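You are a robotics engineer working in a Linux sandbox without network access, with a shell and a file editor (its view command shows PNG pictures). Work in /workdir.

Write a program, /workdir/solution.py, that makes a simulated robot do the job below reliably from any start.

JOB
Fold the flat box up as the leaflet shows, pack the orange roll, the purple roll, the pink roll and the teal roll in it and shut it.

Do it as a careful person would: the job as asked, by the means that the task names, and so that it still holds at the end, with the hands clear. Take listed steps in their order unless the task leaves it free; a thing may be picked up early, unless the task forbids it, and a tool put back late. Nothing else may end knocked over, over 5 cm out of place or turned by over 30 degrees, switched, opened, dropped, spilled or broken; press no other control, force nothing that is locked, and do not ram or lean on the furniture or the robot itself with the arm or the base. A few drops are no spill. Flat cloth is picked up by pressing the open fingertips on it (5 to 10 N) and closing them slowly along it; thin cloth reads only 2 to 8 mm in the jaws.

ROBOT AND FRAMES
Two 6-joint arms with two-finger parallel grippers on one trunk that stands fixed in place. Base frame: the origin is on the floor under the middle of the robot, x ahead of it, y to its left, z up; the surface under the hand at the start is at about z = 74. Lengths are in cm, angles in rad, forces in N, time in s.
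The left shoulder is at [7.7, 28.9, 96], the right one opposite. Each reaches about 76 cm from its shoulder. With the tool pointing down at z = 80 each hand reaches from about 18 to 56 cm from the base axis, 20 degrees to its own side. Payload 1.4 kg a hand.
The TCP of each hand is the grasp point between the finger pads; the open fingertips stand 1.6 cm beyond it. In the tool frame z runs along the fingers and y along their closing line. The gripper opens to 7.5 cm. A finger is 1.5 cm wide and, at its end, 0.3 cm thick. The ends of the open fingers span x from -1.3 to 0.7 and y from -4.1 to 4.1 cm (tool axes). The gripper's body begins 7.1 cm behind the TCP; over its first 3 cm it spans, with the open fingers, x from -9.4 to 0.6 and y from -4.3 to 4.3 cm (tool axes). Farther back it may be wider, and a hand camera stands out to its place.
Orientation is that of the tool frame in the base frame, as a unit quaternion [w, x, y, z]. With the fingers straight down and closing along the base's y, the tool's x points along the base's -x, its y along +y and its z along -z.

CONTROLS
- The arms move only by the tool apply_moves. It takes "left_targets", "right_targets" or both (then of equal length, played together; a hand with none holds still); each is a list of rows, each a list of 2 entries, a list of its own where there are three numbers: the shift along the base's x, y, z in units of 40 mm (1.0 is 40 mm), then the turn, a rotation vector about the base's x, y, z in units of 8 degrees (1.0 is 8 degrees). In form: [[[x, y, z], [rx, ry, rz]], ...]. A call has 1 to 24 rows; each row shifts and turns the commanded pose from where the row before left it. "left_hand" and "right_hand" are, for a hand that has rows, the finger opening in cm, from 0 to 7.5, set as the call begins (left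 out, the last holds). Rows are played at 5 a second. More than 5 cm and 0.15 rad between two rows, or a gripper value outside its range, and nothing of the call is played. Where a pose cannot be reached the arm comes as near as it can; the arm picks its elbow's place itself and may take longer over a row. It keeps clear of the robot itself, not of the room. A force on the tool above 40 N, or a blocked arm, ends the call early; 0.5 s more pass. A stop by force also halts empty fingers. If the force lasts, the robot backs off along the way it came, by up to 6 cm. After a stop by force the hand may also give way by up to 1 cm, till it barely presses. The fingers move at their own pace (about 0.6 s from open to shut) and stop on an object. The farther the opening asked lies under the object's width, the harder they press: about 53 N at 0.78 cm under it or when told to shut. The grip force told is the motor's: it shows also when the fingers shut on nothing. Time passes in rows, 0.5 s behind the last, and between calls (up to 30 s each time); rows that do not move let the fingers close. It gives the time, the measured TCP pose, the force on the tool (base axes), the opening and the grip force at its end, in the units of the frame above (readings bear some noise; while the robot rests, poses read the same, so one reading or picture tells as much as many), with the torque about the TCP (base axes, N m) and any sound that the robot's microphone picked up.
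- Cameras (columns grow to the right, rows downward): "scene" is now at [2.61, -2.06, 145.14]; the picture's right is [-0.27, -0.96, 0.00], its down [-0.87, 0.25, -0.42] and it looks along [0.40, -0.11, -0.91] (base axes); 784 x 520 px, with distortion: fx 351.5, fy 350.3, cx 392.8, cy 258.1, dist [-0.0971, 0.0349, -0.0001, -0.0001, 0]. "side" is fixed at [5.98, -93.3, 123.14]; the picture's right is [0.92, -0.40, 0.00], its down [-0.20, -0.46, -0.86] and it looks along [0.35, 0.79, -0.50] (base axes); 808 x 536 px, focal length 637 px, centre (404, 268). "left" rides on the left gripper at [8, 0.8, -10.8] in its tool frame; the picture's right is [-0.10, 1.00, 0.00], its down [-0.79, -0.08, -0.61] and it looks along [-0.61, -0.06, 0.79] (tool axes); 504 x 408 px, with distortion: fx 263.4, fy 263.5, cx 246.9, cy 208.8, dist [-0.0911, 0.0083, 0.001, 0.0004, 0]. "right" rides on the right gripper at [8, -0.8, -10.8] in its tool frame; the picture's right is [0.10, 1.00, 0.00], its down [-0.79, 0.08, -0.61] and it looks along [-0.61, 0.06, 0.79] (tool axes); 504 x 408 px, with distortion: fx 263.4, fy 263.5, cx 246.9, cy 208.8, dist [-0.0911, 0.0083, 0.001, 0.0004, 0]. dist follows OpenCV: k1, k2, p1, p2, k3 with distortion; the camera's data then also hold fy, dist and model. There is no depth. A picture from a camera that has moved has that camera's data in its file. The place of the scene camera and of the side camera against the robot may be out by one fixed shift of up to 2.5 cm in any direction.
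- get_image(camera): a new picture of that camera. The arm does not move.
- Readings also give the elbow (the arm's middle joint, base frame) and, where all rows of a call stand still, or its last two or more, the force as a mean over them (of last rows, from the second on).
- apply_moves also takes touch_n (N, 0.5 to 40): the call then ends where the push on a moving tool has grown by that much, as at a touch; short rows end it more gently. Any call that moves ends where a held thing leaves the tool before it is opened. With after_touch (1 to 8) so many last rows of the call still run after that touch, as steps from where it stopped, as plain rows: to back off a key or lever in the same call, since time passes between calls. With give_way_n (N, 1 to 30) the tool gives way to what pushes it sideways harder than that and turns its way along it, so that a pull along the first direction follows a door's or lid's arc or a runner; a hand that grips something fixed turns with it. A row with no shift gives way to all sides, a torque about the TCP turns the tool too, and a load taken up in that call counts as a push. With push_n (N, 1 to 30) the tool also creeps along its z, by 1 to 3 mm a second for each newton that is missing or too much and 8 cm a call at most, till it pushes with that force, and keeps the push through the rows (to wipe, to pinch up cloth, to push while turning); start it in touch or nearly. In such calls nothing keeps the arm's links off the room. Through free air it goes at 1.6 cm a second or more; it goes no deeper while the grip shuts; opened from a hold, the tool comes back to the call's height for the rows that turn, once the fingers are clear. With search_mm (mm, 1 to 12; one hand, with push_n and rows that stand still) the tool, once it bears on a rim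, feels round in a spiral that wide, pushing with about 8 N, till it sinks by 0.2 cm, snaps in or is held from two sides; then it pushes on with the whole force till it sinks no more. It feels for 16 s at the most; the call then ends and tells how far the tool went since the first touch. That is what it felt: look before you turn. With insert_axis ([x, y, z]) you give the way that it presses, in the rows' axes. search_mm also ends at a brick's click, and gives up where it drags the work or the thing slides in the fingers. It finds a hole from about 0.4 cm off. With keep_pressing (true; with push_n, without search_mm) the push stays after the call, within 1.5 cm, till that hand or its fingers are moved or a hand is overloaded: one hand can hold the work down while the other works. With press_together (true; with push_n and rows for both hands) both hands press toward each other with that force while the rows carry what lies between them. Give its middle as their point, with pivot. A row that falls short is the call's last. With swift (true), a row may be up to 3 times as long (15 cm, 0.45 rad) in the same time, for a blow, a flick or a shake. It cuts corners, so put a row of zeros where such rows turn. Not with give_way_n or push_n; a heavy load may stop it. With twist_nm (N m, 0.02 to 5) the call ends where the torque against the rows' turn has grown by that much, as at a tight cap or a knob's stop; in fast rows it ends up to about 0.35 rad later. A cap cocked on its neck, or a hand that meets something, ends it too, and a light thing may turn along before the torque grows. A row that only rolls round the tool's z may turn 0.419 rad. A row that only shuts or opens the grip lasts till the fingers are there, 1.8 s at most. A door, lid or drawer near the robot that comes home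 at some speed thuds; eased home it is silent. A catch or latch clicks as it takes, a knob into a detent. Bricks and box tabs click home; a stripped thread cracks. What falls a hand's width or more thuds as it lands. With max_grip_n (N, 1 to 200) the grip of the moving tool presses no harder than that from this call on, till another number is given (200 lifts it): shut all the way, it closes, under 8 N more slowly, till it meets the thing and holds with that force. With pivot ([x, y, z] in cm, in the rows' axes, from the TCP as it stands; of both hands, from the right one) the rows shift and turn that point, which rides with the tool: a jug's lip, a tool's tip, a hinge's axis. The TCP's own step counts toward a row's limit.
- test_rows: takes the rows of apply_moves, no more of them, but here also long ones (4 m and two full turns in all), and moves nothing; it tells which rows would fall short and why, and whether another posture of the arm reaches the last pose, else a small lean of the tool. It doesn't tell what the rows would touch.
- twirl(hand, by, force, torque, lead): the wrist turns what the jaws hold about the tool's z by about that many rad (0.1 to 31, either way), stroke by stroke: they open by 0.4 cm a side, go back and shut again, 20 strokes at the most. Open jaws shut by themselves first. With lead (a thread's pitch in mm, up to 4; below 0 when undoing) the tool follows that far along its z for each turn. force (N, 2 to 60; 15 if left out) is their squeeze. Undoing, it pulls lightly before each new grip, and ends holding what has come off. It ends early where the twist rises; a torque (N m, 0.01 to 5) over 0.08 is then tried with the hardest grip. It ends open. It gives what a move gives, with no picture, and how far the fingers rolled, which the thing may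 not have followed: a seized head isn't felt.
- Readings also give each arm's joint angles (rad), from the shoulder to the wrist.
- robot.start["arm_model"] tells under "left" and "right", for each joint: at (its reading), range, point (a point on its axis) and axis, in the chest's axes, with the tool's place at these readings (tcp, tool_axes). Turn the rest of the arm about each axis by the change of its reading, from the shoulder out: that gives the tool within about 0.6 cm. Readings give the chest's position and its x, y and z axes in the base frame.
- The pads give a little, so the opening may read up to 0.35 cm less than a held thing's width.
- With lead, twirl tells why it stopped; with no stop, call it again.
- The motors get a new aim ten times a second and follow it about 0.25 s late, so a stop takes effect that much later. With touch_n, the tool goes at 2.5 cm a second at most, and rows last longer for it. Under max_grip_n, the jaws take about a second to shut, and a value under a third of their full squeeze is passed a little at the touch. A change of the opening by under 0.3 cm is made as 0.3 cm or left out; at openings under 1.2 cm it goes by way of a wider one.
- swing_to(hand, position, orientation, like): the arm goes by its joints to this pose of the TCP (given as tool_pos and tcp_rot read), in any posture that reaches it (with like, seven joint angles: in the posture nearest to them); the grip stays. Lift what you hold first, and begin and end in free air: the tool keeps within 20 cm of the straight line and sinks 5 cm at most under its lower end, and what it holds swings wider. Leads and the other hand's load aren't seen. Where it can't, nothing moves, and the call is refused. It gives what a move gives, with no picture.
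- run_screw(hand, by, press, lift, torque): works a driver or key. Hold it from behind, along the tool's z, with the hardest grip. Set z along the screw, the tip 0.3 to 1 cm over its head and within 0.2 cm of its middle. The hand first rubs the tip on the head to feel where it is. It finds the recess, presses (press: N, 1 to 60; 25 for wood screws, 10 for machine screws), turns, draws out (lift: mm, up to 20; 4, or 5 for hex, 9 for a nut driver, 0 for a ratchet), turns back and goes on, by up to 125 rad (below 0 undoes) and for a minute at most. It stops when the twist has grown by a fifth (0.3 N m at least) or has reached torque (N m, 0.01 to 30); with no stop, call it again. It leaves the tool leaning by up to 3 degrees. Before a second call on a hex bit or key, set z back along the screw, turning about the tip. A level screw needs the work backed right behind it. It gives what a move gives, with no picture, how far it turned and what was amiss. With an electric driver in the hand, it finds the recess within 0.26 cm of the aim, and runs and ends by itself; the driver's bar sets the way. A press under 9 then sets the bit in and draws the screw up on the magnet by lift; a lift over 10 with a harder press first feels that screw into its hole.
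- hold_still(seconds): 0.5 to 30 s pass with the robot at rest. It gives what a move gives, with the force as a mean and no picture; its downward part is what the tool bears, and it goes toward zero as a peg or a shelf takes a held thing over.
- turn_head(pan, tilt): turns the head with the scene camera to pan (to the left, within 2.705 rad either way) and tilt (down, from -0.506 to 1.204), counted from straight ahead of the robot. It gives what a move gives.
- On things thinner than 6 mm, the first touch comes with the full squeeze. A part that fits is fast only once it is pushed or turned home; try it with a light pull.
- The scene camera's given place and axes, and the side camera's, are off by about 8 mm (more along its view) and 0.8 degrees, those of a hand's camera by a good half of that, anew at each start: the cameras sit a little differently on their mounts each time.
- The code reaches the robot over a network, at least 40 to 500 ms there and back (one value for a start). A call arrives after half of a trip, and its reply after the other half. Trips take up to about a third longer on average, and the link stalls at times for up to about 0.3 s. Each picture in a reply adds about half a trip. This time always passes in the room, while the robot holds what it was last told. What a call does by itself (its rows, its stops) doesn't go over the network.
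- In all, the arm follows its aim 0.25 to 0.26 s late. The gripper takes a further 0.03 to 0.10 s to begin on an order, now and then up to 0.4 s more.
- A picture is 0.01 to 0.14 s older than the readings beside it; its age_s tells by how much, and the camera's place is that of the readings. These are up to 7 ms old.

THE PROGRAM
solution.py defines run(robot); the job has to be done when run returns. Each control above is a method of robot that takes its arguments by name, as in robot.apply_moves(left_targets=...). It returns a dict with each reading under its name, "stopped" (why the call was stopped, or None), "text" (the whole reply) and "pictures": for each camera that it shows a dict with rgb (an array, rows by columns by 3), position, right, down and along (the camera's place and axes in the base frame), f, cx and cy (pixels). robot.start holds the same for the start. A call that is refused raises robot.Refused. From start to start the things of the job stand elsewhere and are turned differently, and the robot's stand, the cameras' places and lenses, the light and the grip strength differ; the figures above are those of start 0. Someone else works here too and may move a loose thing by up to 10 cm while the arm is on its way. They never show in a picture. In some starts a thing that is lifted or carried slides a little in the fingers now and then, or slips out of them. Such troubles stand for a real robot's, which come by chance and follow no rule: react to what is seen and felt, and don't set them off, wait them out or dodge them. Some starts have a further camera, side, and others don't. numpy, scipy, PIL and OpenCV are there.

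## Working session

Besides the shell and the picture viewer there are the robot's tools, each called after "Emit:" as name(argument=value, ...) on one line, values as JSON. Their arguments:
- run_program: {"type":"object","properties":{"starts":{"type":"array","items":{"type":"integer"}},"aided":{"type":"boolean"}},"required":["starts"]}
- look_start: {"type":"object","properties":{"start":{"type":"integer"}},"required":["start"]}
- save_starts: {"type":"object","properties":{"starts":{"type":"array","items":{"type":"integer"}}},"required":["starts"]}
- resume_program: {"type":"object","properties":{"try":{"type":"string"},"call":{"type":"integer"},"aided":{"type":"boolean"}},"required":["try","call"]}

Start 0 reads:
time_s: 0.0
left_tool_pos: [31.96, 10.46, 95.06]
left_tcp_rot: [0.005, 0.003, 1.0, 0.003]
left_force: [0.0, -0.2, 0.0]
left_torque: [-0.03, -0.02, 0.0]
left_opening: 7.5
left_finger_force: 0.2
left_joint angles: [0.578, 0.34, 0.0, 1.539, 1.255, 1.581, 0.571]
left_elbow: [15.1, 24.1, 120.9]
right_tool_pos: [27.9, -18.11, 102.22]
right_tcp_rot: [-0.002, -0.005, 1.0, 0.007]
right_force: [-0.2, -0.1, 0.8]
right_torque: [-0.03, 0.0, 0.01]
right_opening: 7.5
right_finger_force: 0.1
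right_joint angles: [0.419, 0.073, 0.0, 1.583, 1.484, 1.557, 0.408]
right_elbow: [9.59, -28.4, 122.3]
chest position: [-0.01, 0.01, 95.98]
chest axes: [[1.0, -0.0004, 0.0], [0.0004, 1.0, 0.0], [0.0, 0.0, 1.0]]
head pan, tilt: [-0.278, 1.14]
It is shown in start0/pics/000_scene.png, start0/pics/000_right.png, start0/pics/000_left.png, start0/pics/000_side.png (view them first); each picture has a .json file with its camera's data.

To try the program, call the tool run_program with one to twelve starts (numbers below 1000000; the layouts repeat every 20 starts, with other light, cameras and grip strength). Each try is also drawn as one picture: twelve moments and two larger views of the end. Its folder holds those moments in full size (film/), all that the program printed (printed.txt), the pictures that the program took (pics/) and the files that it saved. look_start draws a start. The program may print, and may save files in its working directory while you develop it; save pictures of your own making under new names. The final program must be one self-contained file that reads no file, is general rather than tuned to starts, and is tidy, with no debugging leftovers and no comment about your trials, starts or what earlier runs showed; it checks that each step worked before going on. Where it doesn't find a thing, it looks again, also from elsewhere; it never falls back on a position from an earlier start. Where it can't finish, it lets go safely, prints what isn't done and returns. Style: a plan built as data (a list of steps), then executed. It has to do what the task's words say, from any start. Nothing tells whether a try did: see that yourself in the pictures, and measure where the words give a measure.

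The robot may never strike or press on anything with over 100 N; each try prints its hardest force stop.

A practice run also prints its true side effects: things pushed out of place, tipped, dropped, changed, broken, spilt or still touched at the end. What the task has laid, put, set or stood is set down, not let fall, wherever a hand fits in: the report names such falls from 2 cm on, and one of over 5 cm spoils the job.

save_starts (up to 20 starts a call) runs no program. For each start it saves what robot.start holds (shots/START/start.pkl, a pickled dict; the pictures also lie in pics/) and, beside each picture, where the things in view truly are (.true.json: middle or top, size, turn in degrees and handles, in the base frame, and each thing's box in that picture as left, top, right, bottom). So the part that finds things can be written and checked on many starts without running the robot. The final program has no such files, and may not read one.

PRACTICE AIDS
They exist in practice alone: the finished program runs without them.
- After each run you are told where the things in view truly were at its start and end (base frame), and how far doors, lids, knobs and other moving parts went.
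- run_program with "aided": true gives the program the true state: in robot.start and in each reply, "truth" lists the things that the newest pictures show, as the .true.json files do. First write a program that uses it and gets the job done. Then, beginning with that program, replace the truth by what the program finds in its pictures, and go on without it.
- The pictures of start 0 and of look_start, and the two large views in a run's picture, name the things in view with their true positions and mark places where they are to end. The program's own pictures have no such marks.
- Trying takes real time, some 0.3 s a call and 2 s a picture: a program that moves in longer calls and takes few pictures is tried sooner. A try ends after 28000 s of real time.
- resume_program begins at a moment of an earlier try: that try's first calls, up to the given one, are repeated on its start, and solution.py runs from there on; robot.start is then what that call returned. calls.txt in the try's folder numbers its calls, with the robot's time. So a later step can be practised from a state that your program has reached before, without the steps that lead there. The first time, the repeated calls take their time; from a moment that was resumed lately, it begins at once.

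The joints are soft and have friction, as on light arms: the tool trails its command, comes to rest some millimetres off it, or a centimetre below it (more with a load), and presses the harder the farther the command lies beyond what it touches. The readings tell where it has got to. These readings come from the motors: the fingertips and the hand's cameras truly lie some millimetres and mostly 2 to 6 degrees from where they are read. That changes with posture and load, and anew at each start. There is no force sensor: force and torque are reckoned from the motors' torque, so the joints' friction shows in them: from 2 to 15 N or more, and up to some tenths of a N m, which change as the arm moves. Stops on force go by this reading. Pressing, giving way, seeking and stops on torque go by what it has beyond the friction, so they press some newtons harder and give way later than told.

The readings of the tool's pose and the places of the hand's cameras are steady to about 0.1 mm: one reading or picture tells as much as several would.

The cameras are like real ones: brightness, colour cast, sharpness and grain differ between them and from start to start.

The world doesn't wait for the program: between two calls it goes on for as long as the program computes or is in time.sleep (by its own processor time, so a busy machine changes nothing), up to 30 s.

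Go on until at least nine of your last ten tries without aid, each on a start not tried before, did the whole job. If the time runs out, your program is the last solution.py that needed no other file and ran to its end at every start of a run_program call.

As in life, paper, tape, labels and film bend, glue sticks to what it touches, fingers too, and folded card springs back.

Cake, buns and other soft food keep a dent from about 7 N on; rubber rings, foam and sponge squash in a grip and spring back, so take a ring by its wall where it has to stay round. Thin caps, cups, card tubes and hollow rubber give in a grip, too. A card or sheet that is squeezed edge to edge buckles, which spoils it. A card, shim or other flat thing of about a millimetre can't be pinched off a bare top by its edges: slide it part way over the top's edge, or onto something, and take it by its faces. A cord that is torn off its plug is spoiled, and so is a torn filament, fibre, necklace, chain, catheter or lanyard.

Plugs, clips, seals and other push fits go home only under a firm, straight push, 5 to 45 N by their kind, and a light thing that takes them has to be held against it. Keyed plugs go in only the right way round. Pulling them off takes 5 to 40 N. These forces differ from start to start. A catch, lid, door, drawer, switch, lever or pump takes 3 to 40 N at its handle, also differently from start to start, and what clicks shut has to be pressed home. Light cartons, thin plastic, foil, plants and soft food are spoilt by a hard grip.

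```bash
cd /workdir; ls -laR . | head -50; cat start0/pics/*.json; nproc; free -g
```

```text
.:
total 16
drwxr-xr-x  4 agent agent 4096 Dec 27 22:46 .
drwxr-xr-x 22 root  root  4096 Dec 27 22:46 ..
drwxr-xr-x  2 agent agent 4096 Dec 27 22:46 pics
drwxr-xr-x  3 agent agent 4096 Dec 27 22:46 start0

./pics:
total 8
drwxr-xr-x 2 agent agent 4096 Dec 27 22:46 .
drwxr-xr-x 4 agent agent 4096 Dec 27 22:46 ..

./start0:
total 12
drwxr-xr-x 3 agent agent 4096 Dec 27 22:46 .
drwxr-xr-x 4 agent agent 4096 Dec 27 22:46 ..
drwxr-xr-x 2 agent agent 4096 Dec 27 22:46 pics

./start0/pics:
total 1692
drwxr-xr-x 2 agent agent   4096 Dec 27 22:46 .
drwxr-xr-x 3 agent agent   4096 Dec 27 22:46 ..
-rw-r--r-- 1 agent agent    274 Jan  1  1970 000_left.json
-rw-r--r-- 1 agent agent 262639 Jan  1  1970 000_left.png
-rw-r--r-- 1 agent agent    273 Jan  1  1970 000_right.json
-rw-r--r-- 1 agent agent 248819 Jan  1  1970 000_right.png
-rw-r--r-- 1 agent agent    276 Jan  1  1970 000_scene.json
-rw-r--r-- 1 agent agent 611194 Jan  1  1970 000_scene.png
-rw-r--r-- 1 agent agent    194 Jan  1  1970 000_side.json
-rw-r--r-- 1 agent agent 576690 Jan  1  1970 000_side.png
{"position": [23.92, 11.25, 105.79], "right": [0.1058, 0.9944, 0.0069], "down": [0.7787, -0.0871, 0.6213], "along": [0.6185, -0.0603, -0.7835], "f": 263.4, "cx": 246.9, "cy": 208.8, "fy": 263.5, "dist": [-0.0911, 0.0083, 0.001, 0.0004, 0], "model": "radial", "age_s": 0.037}{"position": [20.03, -19.12, 112.93], "right": [-0.107, 0.9942, 0.0133], "down": [0.7875, 0.0767, 0.6115], "along": [0.6069, 0.0759, -0.7911], "f": 263.4, "cx": 246.9, "cy": 208.8, "fy": 263.5, "dist": [-0.0911, 0.0083, 0.001, 0.0004, 0], "model": "radial", "age_s": 0.025}{"position": [2.61, -2.06, 145.14], "right": [-0.2745, -0.9616, 0.0], "down": [-0.8739, 0.2495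, -0.4172], "along": [0.4011, -0.1145, -0.9088], "f": 351.5, "cx": 392.8, "cy": 258.1, "fy": 350.3, "dist": [-0.0971, 0.0349, -0.0001, -0.0001, 0], "model": "radial", "age_s": 0.042}{"position": [5.98, -93.3, 123.14], "right": [0.9156, -0.4022, 0.0], "down": [-0.2029, -0.462, -0.8634], "along": [0.3472, 0.7905, -0.5046], "f": 637.0, "cx": 404.0, "cy": 268.0, "age_s": 0.076}2
               total        used        free      shared  buff/cache   available
Mem:               3           0           3           0           0           3
Swap:              0           0           0
```

View /workdir/start0/pics/000_scene.png

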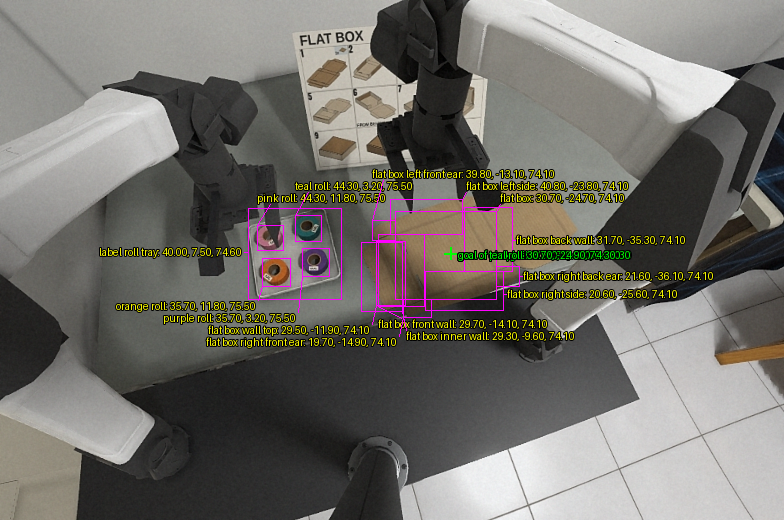

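View /workdir/start0/pics/000_side.png

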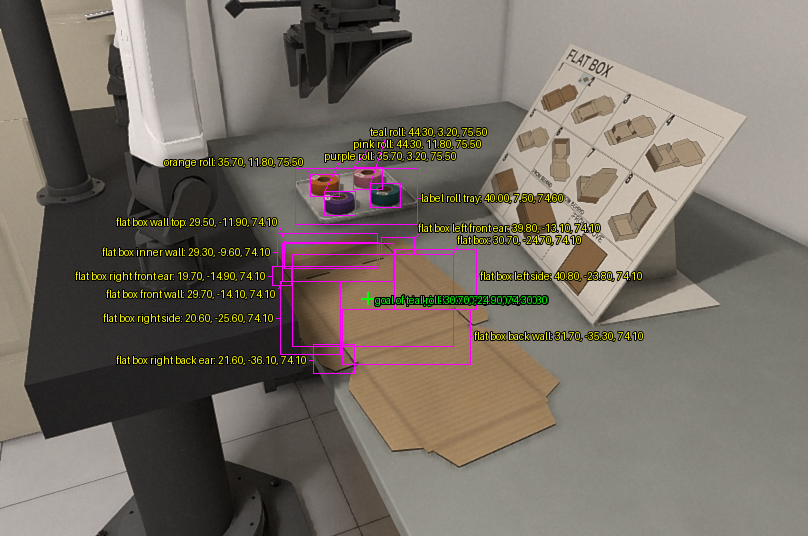

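View /workdir/start0/pics/000_left.png

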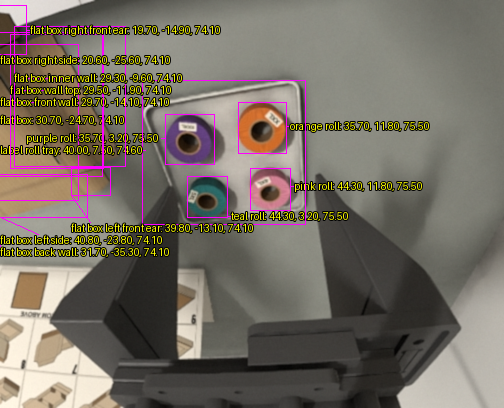

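View /workdir/start0/pics/000_right.png

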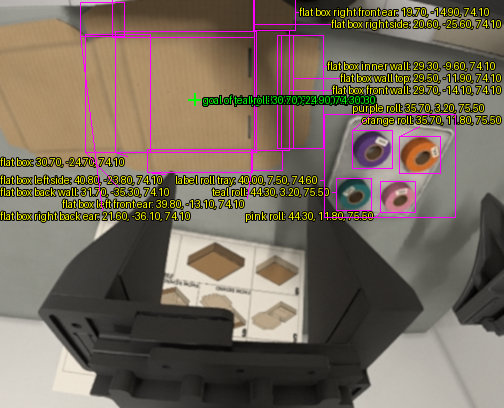

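Emit:
save_starts(starts=[0,1,2,3,4,5,6,7,8,9,10,11,12,13,14,15,16,17,18,19])

```text
shots/0: start.pkl, pics/000_scene.true.json, pics/000_right.true.json, pics/000_left.true.json, pics/000_side.true.json
shots/1: start.pkl, pics/000_scene.true.json, pics/000_right.true.json, pics/000_left.true.json, pics/000_side.true.json
shots/2: start.pkl, pics/000_scene.true.json, pics/000_right.true.json, pics/000_left.true.json, pics/000_side.true.json
shots/3: start.pkl, pics/000_scene.true.json, pics/000_right.true.json, pics/000_left.true.json, pics/000_side.true.json
shots/4: start.pkl, pics/000_scene.true.json, pics/000_right.true.json, pics/000_left.true.json, pics/000_side.true.json
shots/5: start.pkl, pics/000_scene.true.json, pics/000_right.true.json, pics/000_left.true.json, pics/000_side.true.json
shots/6: start.pkl, pics/000_scene.true.json, pics/000_right.true.json, pics/000_left.true.json, pics/000_side.true.json
shots/7: start.pkl, pics/000_scene.true.json, pics/000_right.true.json, pics/000_left.true.json, pics/000_side.true.json
shots/8: start.pkl, pics/000_scene.true.json, pics/000_right.true.json, pics/000_left.true.json, pics/000_side.true.json
shots/9: start.pkl, pics/000_scene.true.json, pics/000_right.true.json, pics/000_left.true.json, pics/000_side.true.json
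shots/10: start.pkl, pics/000_scene.true.json, pics/000_right.true.json, pics/000_left.true.json, pics/000_side.true.json
shots/11: start.pkl, pics/000_scene.true.json, pics/000_right.true.json, pics/000_left.true.json, pics/000_side.true.json
shots/12: start.pkl, pics/000_scene.true.json, pics/000_right.true.json, pics/000_left.true.json, pics/000_side.true.json
shots/13: start.pkl, pics/000_scene.true.json, pics/000_right.true.json, pics/000_left.true.json, pics/000_side.true.json
shots/14: start.pkl, pics/000_scene.true.json, pics/000_right.true.json, pics/000_left.true.json, pics/000_side.true.json
shots/15: start.pkl, pics/000_scene.true.json, pics/000_right.true.json, pics/000_left.true.json, pics/000_side.true.json
shots/16: start.pkl, pics/000_scene.true.json, pics/000_right.true.json, pics/000_left.true.json, pics/000_side.true.json
shots/17: start.pkl, pics/000_scene.true.json, pics/000_right.true.json, pics/000_left.true.json, pics/000_side.true.json
shots/18: start.pkl, pics/000_scene.true.json, pics/000_right.true.json, pics/000_left.true.json, pics/000_side.true.json
shots/19: start.pkl, pics/000_scene.true.json, pics/000_right.true.json, pics/000_left.true.json, pics/000_side.true.json
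```

```bash
cd /workdir; ls -R shots/0; python3 -c "
import json,pickle
d=json.load(open('shots/0/pics/000_scene.true.json'))
for t in (d if isinstance(d,list) else [d]): print(t)
s=pickle.load(open('shots/0/start.pkl','rb'))
for k,v in s.items():
    if k=='pictures': print({c:list(p.keys()) for c,p in v.items()})
    else: print(k,v)
"; python3 -V; pip list 2>/dev/null
```

```text
shots/0:
pics
start.pkl

shots/0/pics:
000_left.json
000_left.png
000_left.true.json
000_right.json
000_right.png
000_right.true.json
000_scene.json
000_scene.png
000_scene.true.json
000_side.json
000_side.png
000_side.true.json
{'time_s': 0.0, 'things': [{'name': 'flat box', 'centre': [30.7, -24.7, 74.1], 'size': [16.3, 17.3, 0.3], 'yaw': -175.0, 'tilt': 0, 'foot_top_z': [74.0, 74.3], 'box': [395, 211, 496, 299]}, {'name': 'orange roll', 'centre': [35.7, 11.8, 75.5], 'size': [5.4, 5.4, 2.2], 'yaw': -140.0, 'tilt': 0, 'foot_top_z': [74.4, 76.6], 'box': [262, 258, 290, 286]}, {'name': 'flat box inside', 'top': [30.7, -24.9, 74.3], 'size': [13.6, 13.6], 'yaw': -175.0}, {'name': 'purple roll', 'centre': [35.7, 3.2, 75.5], 'size': [5.4, 5.4, 2.2], 'yaw': -105.0, 'tilt': 0, 'foot_top_z': [74.4, 76.6], 'box': [302, 248, 329, 276]}, {'name': 'pink roll', 'centre': [44.3, 11.8, 75.5], 'size': [5.4, 5.4, 2.2], 'yaw': -70.0, 'tilt': 0, 'foot_top_z': [74.4, 76.6], 'box': [257, 225, 283, 250]}, {'name': 'teal roll', 'centre': [44.3, 3.2, 75.5], 'size': [5.4, 5.4, 2.2], 'yaw': -35.0, 'tilt': 0, 'foot_top_z': [74.4, 76.6], 'box': [295, 215, 321, 241]}, {'name': 'label roll tray', 'centre': [40.0, 7.5, 74.6], 'size': [18.0, 18.0, 1.2], 'yaw': -90.0, 'tilt': 0, 'foot_top_z': [74.0, 75.2], 'box': [248, 208, 341, 299]}, {'name': 'flat box front wall', 'centre': [29.7, -14.1, 74.1], 'moves': 'turns', 'axis':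 [1.0, 0.09, 0.0], 'pivot': [29.9, -16.1, 74.1], 'now': -0.0, 'shut_open': [90.0, 0.0], 'box': [378, 234, 424, 306]}, {'name': 'flat box wall top', 'centre': [29.5, -11.9, 74.1], 'moves': 'turns', 'axis': [1.0, 0.09, 0.0], 'pivot': [29.6, -12.2, 74.1], 'now': 0.0, 'shut_open': [90.0, 0.0], 'box': [376, 241, 405, 305]}, {'name': 'flat box inner wall', 'centre': [29.3, -9.6, 74.1], 'handles': [[29.2, -8.5, 74.1]], 'moves': 'turns', 'axis': [1.0, 0.09, 0.0], 'pivot': [29.5, -11.5, 74.1], 'now': 0.0, 'shut_open': [90.0, 0.0], 'box': [361, 242, 402, 311]}, {'name': 'flat box right front ear', 'centre': [19.7, -14.9, 74.1], 'handles': [[19.9, -13.1, 74.1]], 'moves': 'turns', 'axis': [1.0, 0.09, 0.0], 'pivot': [19.8, -17.4, 74.1], 'now': 0.0, 'shut_open': [90.0, 0.0], 'box': [403, 299, 431, 317]}, {'name': 'flat box right side', 'centre': [20.6, -25.6, 74.1], 'moves': 'turns', 'axis': [-0.09, 1.0, 0.0], 'pivot': [22.6, -25.5, 74.1], 'now': 0.0, 'shut_open': [90.0, 0.0], 'box': [425, 271, 503, 310]}, {'name': 'flat box left front ear', 'centre': [39.8, -13.1, 74.1], 'handles': [[38.8, -11.4, 74.1]], 'moves': 'turns', 'axis': [1.0, 0.09, 0.0], 'pivot': [40.1, -15.5, 74.1], 'now': 0.0, 'shut_open': [90.0, 0.0], 'box': [372, 220, 395, 240]}, {'name': 'flat box left side', 'centre': [40.8, -23.8, 74.1], 'moves': 'turns', 'axis': [0.09, -1.0, 0.0], 'pivot': [38.8, -24.0, 74.1], 'now': 0.0, 'shut_open': [90.0, 0.0], 'box': [390, 199, 462, 234]}, {'name': 'flat box back wall', 'centre': [31.7, -35.3, 74.1], 'moves': 'turns', 'axis': [-1.0, -0.09, 0.0], 'pivot': [31.5, -33.3, 74.1], 'now': -0.0, 'shut_open': [90.0, 0.0], 'box': [464, 207, 512, 271]}, {'name': 'flat box right back ear', 'centre': [21.6, -36.1, 74.1], 'handles': [[22.2, -37.7, 74.1]], 'moves': 'turns', 'axis': [-1.0, -0.09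, 0.0], 'pivot': [21.3, -33.9, 74.1], 'now': 0.0, 'shut_open': [90.0, 0.0], 'box': [496, 266, 519, 286]}]}
stopped None
text time_s: 0.0
left_tool_pos: [31.96, 10.46, 95.06]
left_tcp_rot: [0.005, 0.003, 1.0, 0.003]
left_force: [0.0, -0.2, 0.0]
left_torque: [-0.03, -0.02, 0.0]
left_opening: 7.5
left_finger_force: 0.2
left_joint angles: [0.578, 0.34, 0.0, 1.539, 1.255, 1.581, 0.571]
left_elbow: [15.1, 24.1, 120.9]
right_tool_pos: [27.9, -18.11, 102.22]
right_tcp_rot: [-0.002, -0.005, 1.0, 0.007]
right_force: [-0.2, -0.1, 0.8]
right_torque: [-0.03, 0.0, 0.01]
right_opening: 7.5
right_finger_force: 0.1
right_joint angles: [0.419, 0.073, 0.0, 1.583, 1.484, 1.557, 0.408]
right_elbow: [9.59, -28.4, 122.3]
chest position: [-0.01, 0.01, 95.98]
chest axes: [[1.0, -0.0004, 0.0], [0.0004, 1.0, 0.0], [0.0, 0.0, 1.0]]
head pan, tilt: [-0.278, 1.14]
time_s 0.0
left_tool_pos [31.96, 10.46, 95.06]
left_tcp_rot [0.005, 0.003, 1.0, 0.003]
left_force [0.0, -0.2, 0.0]
left_torque [-0.03, -0.02, 0.0]
left_opening 7.5
left_finger_force 0.2
left_joint angles [0.578, 0.34, 0.0, 1.539, 1.255, 1.581, 0.571]
left_elbow [15.1, 24.1, 120.9]
right_tool_pos [27.9, -18.11, 102.22]
right_tcp_rot [-0.002, -0.005, 1.0, 0.007]
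right_force [-0.2, -0.1, 0.8]
right_torque [-0.03, 0.0, 0.01]
right_opening 7.5
right_finger_force 0.1
right_joint angles [0.419, 0.073, 0.0, 1.583, 1.484, 1.557, 0.408]
right_elbow [9.59, -28.4, 122.3]
chest position [-0.01, 0.01, 95.98]
chest axes [[1.0, -0.0004, 0.0], [0.0004, 1.0, 0.0], [0.0, 0.0, 1.0]]
head pan, tilt [-0.278, 1.14]
{'scene': ['position', 'right', 'down', 'along', 'f', 'cx', 'cy', 'fy', 'dist', 'model', 'age_s', 'rgb'], 'right': ['position', 'right', 'down', 'along', 'f', 'cx', 'cy', 'fy', 'dist', 'model', 'age_s', 'rgb'], 'left': ['position', 'right', 'down', 'along', 'f', 'cx', 'cy', 'fy', 'dist', 'model', 'age_s', 'rgb'], 'side': ['position', 'right', 'down', 'along', 'f', 'cx', 'cy', 'age_s', 'rgb']}
arm_model {'left': {'at': [0.57753, 0.34034, 0.0, 1.53973, 1.25524, 1.58179, 0.57037], 'range': [[-2.58309, 3.01942], [-1.53589, 2.05949], [0.0, 0.0], [0.03491, 3.05433], [-1.53589, 1.53589], [0.03491, 3.10669], [-2.05949, 2.05949]], 'point': [[6.0, 30.0, -4.09], [7.67, 28.91, 0.0], [7.67, 28.91, 0.0], [15.06, 24.1, 24.89], [36.14, 10.36, 23.15], [39.49, 8.18, 15.77], [36.22, 10.36, 12.22]], 'axis': [[0.0, 0.0, -1.0], [0.5459, 0.8378, 0.0], [0.0, 0.0, 0.0], [0.5459, 0.8378, 0.0], [0.5459, 0.8378, 0.0], [0.8378, -0.5459, 0.0064], [-0.0114, -0.0058, 0.9999]], 'slides': [False, False, False, False, False, False, False], 'tcp': [31.97, 10.46, -0.93], 'tool_axes': [[-0.9999, 0.0072, -0.0113], [0.0071, 1.0, 0.0059], [0.0114, 0.0058, -0.9999]]}, 'right': {'at': [0.4187, 0.07243, 0.0, 1.58284, 1.4837, 1.55718, 0.40806], 'range': [[-2.58309, 3.01942], [-1.53589, 2.05949], [0.0, 0.0], [0.03491, 3.05433], [-1.53589, 1.53589], [0.03491, 3.10669], [-2.05949, 2.05949]], 'point': [[6.0, -30.0, -4.09], [7.83, -29.18, 0.0], [7.83, -29.18, 0.0], [9.57, -28.41, 26.33],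 [32.34, -18.28, 30.24], [35.97, -16.67, 22.85], [32.35, -18.22, 19.31]], 'axis': [[0.0, 0.0, 1.0], [-0.4065, 0.9136, 0.0], [0.0, 0.0, 0.0], [-0.4065, 0.9136, 0.0], [-0.4065, 0.9136, 0.0], [-0.9136, -0.4065, -0.0026], [-0.0032, 0.0135, -0.9999]], 'slides': [False, False, False, False, False, False, False], 'tcp': [27.91, -18.09, 6.23], 'tool_axes': [[-0.9999, -0.0107, 0.003], [-0.0106, 0.9999, 0.0136], [-0.0032, 0.0135, -0.9999]]}}
Python 3.13.15
```

```bash
cd /workdir; mkdir -p v; python3 -c "
import cv2,numpy as np
for j in range(2):
  ims=[cv2.putText(cv2.imread(f'shots/{i}/pics/000_scene.png'),str(i),(10,30),0,1,(0,0,255),2) for i in range(j*10,j*10+10)]
  ims=[cv2.resize(i,(588,390)) for i in ims]+[np.zeros((390,588,3),np.uint8)]*2
  cv2.imwrite(f'v/m{j}.png',np.vstack([np.hstack(ims[k*3:k*3+3]) for k in range(4)]))
"
```

```text
(no output)
```

View /workdir/v/m0.png

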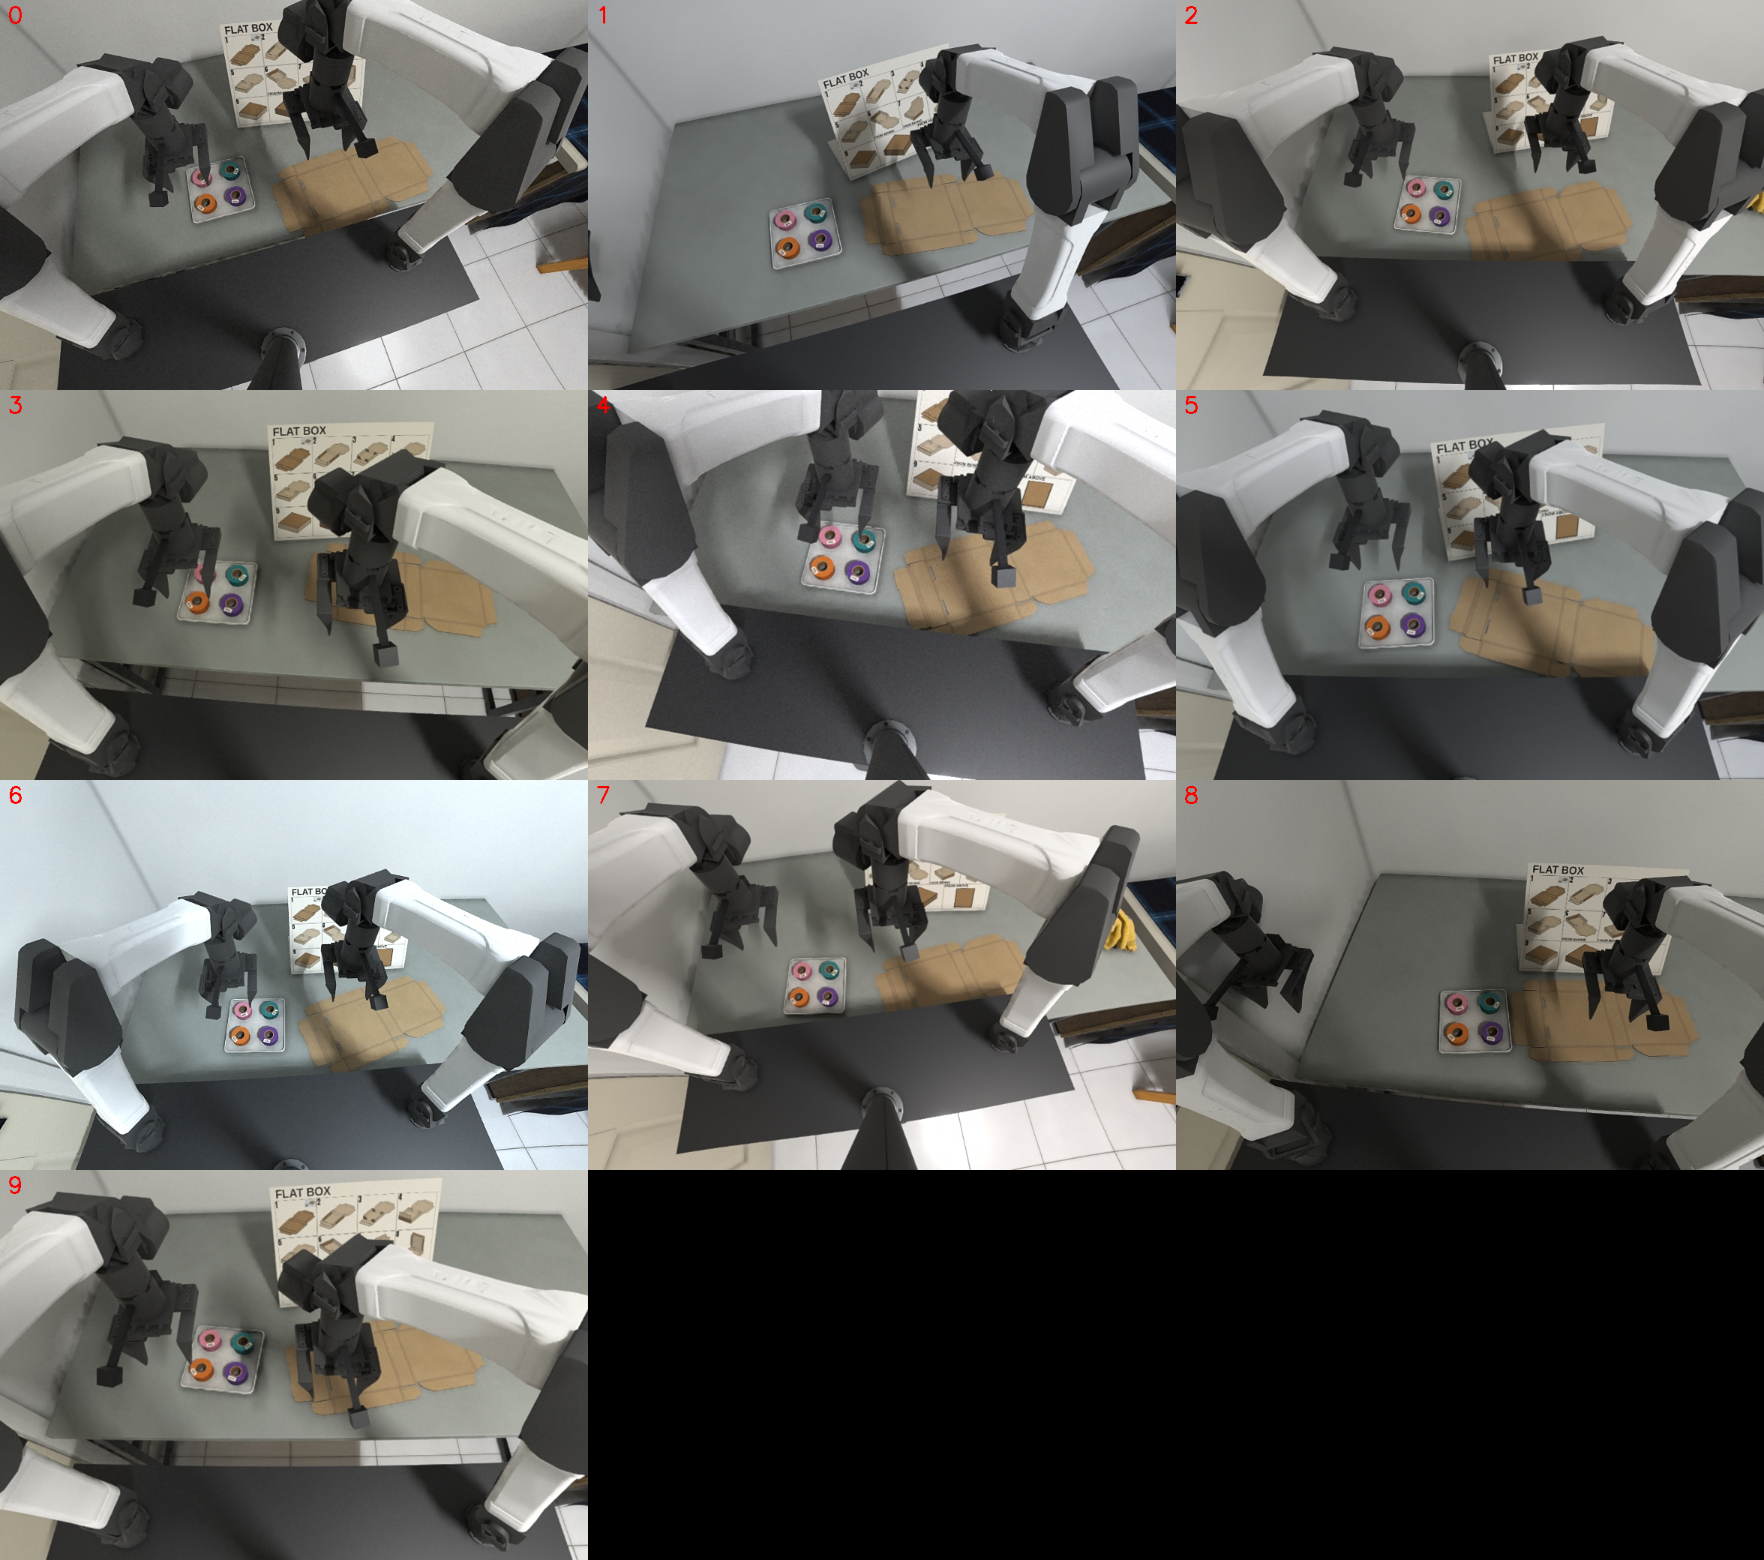

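View /workdir/v/m1.png

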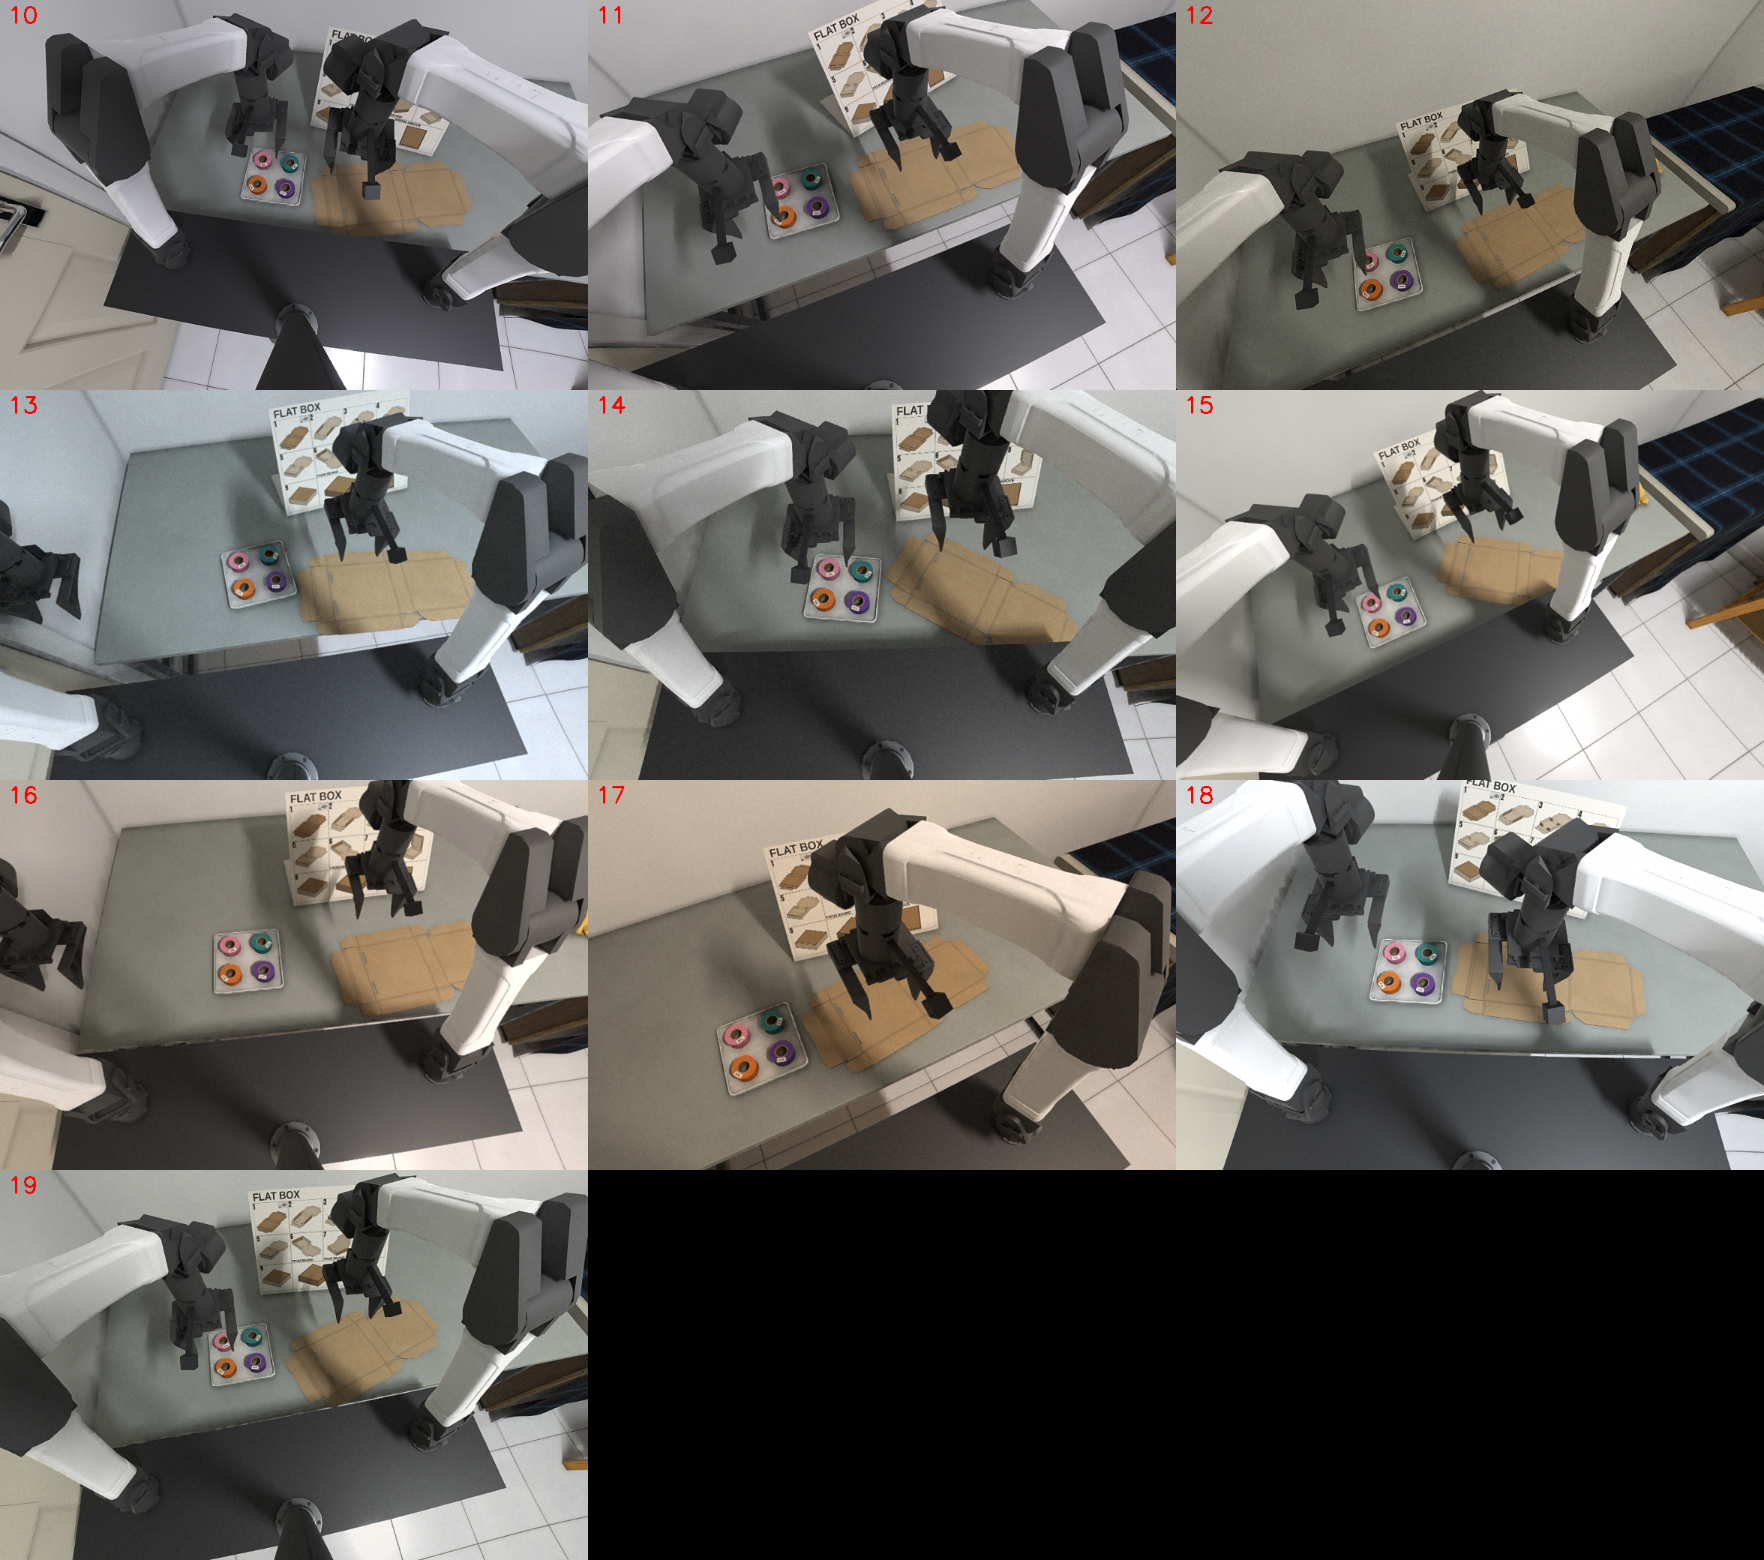

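```bash
cd /workdir; python3 -c "
import json,pickle,glob
for i in range(20):
    T={}
    for f in glob.glob(f'shots/{i}/pics/*.true.json'):
        for t in json.load(open(f))['things']: T[t['name']]=t
    s=pickle.load(open(f'shots/{i}/start.pkl','rb'))
    b=T['flat box'];tr=T.get('label roll tray') or {}
    print(i,b['centre'],b['size'],b['yaw'],'| tray',tr.get('centre'),tr.get('size'),tr.get('yaw'), [ (n[:-5],t['size'][0],t['size'][2]) for n,t in T.items() if n.endswith('roll')], list(s['pictures']),s['chest position'])
    if i<2: print(list(T))
"; python3 -c "
import scipy,cv2,numpy,PIL;print(scipy.__version__,cv2.__version__,numpy.__version__)
import importlib
for m in ['matplotlib','mujoco','torch','numba','sklearn','skimage']:
    try: importlib.import_module(m); print(m,'ok')
    except Exception as e: print(m,'no')
"; which gcc g++ cc
```

```text
0 [30.7, -24.7, 74.1] [16.3, 17.3, 0.3] -175.0 | tray [40.0, 7.5, 74.6] [18.0, 18.0, 1.2] -90.0 [('orange', 5.4, 2.2), ('purple', 5.4, 2.2), ('pink', 5.4, 2.2), ('teal', 5.4, 2.2)] ['scene', 'right', 'left', 'side'] [-0.01, 0.01, 95.98]
['flat box', 'orange roll', 'flat box inside', 'purple roll', 'pink roll', 'teal roll', 'label roll tray', 'flat box front wall', 'flat box wall top', 'flat box inner wall', 'flat box right front ear', 'flat box right side', 'flat box left front ear', 'flat box left side', 'flat box back wall', 'flat box right back ear']
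1 [42.7, -26.0, 74.1] [16.3, 17.3, 0.3] 174.0 | tray None None None [('orange', 5.4, 2.2), ('purple', 5.4, 2.2), ('pink', 5.4, 2.2), ('teal', 5.4, 2.2)] ['scene', 'right', 'left', 'side'] [-0.0, 0.02, 95.99]
['flat box', 'orange roll', 'flat box inside', 'purple roll', 'pink roll', 'teal roll', 'door lever', 'flat box right side', 'flat box back wall', 'flat box right back ear', 'flat box front wall', 'flat box right front ear', 'flat box left side', 'flat box wall top', 'flat box left back ear', 'flat box inner wall']
2 [27.7, -13.9, 74.1] [16.3, 17.3, 0.3] -166.0 | tray [35.5, 15.1, 74.6] [18.0, 18.0, 1.2] -94.0 [('orange', 5.4, 2.2), ('purple', 5.4, 2.2), ('pink', 5.4, 2.2), ('teal', 5.4, 2.2)] ['scene', 'right', 'left', 'side'] [-0.01, -0.01, 96.0]
3 [50.1, -17.1, 74.1] [16.3, 17.3, 0.3] 174.0 | tray [45.0, 22.5, 74.6] [18.0, 18.0, 1.2] -90.0 [('orange', 5.4, 2.2), ('purple', 5.4, 2.2), ('pink', 5.4, 2.2), ('teal', 5.4, 2.2)] ['scene', 'right', 'left', 'side'] [-0.0, -0.01, 96.0]
4 [32.6, -15.0, 74.1] [16.3, 17.3, 0.3] -157.0 | tray [35.2, 15.8, 74.6] [18.0, 18.0, 1.2] -91.0 [('orange', 5.4, 2.2), ('purple', 5.4, 2.2), ('pink', 5.4, 2.2), ('teal', 5.4, 2.2)] ['scene', 'right', 'left', 'side'] [-0.01, 0.02, 95.99]
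5 [32.9, -13.7, 74.1] [16.3, 17.3, 0.3] 164.0 | tray [34.5, 17.4, 74.6] [18.0, 18.0, 1.2] -86.0 [('orange', 5.4, 2.2), ('purple', 5.4, 2.2), ('pink', 5.4, 2.2), ('teal', 5.4, 2.2)] ['scene', 'right', 'left', 'side'] [0.01, 0.01, 96.01]
6 [32.9, -22.8, 74.1] [16.3, 17.3, 0.3] -164.0 | tray [35.3, 8.6, 74.6] [18.0, 18.0, 1.2] -93.0 [('orange', 5.4, 2.2), ('purple', 5.4, 2.2), ('pink', 5.4, 2.2), ('teal', 5.4, 2.2)] ['scene', 'right', 'left', 'side'] [0.01, 0.01, 96.0]
7 [26.1, -20.5, 74.1] [16.3, 17.3, 0.3] -171.0 | tray [30.3, 15.6, 74.6] [18.0, 18.0, 1.2] -96.0 [('orange', 5.4, 2.2), ('purple', 5.4, 2.2), ('pink', 5.4, 2.2), ('teal', 5.4, 2.2)] ['scene', 'right', 'left', 'side'] [0.02, 0.0, 96.01]
8 [42.6, -22.8, 74.1] [16.3, 17.3, 0.3] -175.0 | tray None None None [('orange', 5.4, 2.2), ('purple', 5.4, 2.2), ('pink', 5.4, 2.2), ('teal', 5.4, 2.2)] ['scene', 'right', 'left', 'side'] [-0.0, 0.0, 96.02]
9 [43.9, -13.4, 74.1] [16.3, 17.3, 0.3] -170.0 | tray [45.3, 19.9, 74.6] [18.0, 18.0, 1.2] -97.0 [('orange', 5.4, 2.2), ('purple', 5.4, 2.2), ('pink', 5.4, 2.2), ('teal', 5.4, 2.2)] ['scene', 'right', 'left', 'side'] [-0.02, 0.01, 95.99]
10 [32.1, -17.1, 74.1] [16.3, 17.3, 0.3] -167.0 | tray [35.0, 12.5, 74.6] [18.0, 18.0, 1.2] -90.0 [('orange', 5.4, 2.2), ('purple', 5.4, 2.2), ('pink', 5.4, 2.2), ('teal', 5.4, 2.2)] ['scene', 'right', 'left', 'side'] [0.0, 0.01, 96.0]
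11 [40.1, -27.1, 74.1] [16.3, 17.3, 0.3] -180.0 | tray [45.0, 4.2, 74.6] [18.0, 18.0, 1.2] -94.0 [('orange', 5.4, 2.2), ('purple', 5.4, 2.2), ('pink', 5.4, 2.2), ('teal', 5.4, 2.2)] ['scene', 'right', 'left', 'side'] [0.01, -0.01, 95.99]
12 [36.2, -30.8, 74.1] [16.3, 17.3, 0.3] -175.0 | tray [40.2, 8.5, 74.6] [18.0, 18.0, 1.2] -94.0 [('orange', 5.4, 2.2), ('purple', 5.4, 2.2), ('pink', 5.4, 2.2), ('teal', 5.4, 2.2)] ['scene', 'right', 'left', 'side'] [-0.0, -0.0, 96.01]
13 [35.3, -24.7, 74.1] [16.3, 17.3, 0.3] 177.0 | tray None None None [('orange', 5.4, 2.2), ('purple', 5.4, 2.2), ('pink', 5.4, 2.2), ('teal', 5.4, 2.2)] ['scene', 'right', 'left', 'side'] [0.0, -0.02, 96.01]
14 [35.2, -19.3, 74.1] [16.3, 17.3, 0.3] 147.0 | tray [35.2, 9.4, 74.6] [18.0, 18.0, 1.2] -96.0 [('orange', 5.4, 2.2), ('purple', 5.4, 2.2), ('pink', 5.4, 2.2), ('teal', 5.4, 2.2)] ['scene', 'right', 'left', 'side'] [0.0, -0.0, 96.01]
15 [34.8, -27.0, 74.1] [16.3, 17.3, 0.3] 144.0 | tray [35.3, 8.2, 74.6] [18.0, 18.0, 1.2] -91.0 [('orange', 5.4, 2.2), ('purple', 5.4, 2.2), ('pink', 5.4, 2.2), ('teal', 5.4, 2.2)] ['scene', 'right', 'left', 'side'] [-0.01, 0.02, 96.01]
16 [33.8, -32.7, 74.1] [16.3, 17.3, 0.3] -175.0 | tray None None None [('orange', 5.4, 2.2), ('purple', 5.4, 2.2), ('pink', 5.4, 2.2), ('teal', 5.4, 2.2)] ['scene', 'right', 'left', 'side'] [0.01, 0.01, 96.0]
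17 [43.0, -21.0, 74.1] [16.3, 17.3, 0.3] -173.0 | tray None None None [('orange', 5.4, 2.2), ('purple', 5.4, 2.2), ('pink', 5.4, 2.2), ('teal', 5.4, 2.2)] ['scene', 'right', 'left', 'side'] [0.01, 0.01, 95.99]
18 [39.5, -10.4, 74.1] [16.3, 17.3, 0.3] 173.0 | tray [39.8, 18.4, 74.6] [18.0, 18.0, 1.2] -91.0 [('orange', 5.4, 2.2), ('purple', 5.4, 2.2), ('pink', 5.4, 2.2), ('teal', 5.4, 2.2)] ['scene', 'right', 'left', 'side'] [0.01, -0.02, 96.0]
19 [33.9, -22.4, 74.1] [16.3, 17.3, 0.3] -162.0 | tray [40.2, 8.3, 74.6] [18.0, 18.0, 1.2] -90.0 [('orange', 5.4, 2.2), ('purple', 5.4, 2.2), ('pink', 5.4, 2.2), ('teal', 5.4, 2.2)] ['scene', 'right', 'left', 'side'] [0.01, 0.0, 95.99]
1.16.1 4.12.0 2.3.5
matplotlib no
mujoco ok
torch no
numba no
sklearn no
skimage nowhich: no gcc in (/usr/local/sbin:/usr/local/bin:/usr/sbin:/usr/bin:/sbin:/bin)
which: no g++ in (/usr/local/sbin:/usr/local/bin:/usr/sbin:/usr/bin:/sbin:/bin)
which: no cc in (/usr/local/sbin:/usr/local/bin:/usr/sbin:/usr/bin:/sbin:/bin)
```

```bash
cd /workdir; python3 -c "
import cv2,numpy as np,mujoco
print(mujoco.__version__)
ims=[cv2.putText(cv2.imread(f'shots/{i}/pics/000_side.png'),str(i),(10,30),0,1,(0,0,255),2) for i in range(0,9)]
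ims=[cv2.resize(i,(606,402)) for i in ims]
cv2.imwrite(f'v/m0.png',np.vstack([np.hstack(ims[k*3:k*3+3]) for k in range(3)]))
"
```

```text
3.10.0
```

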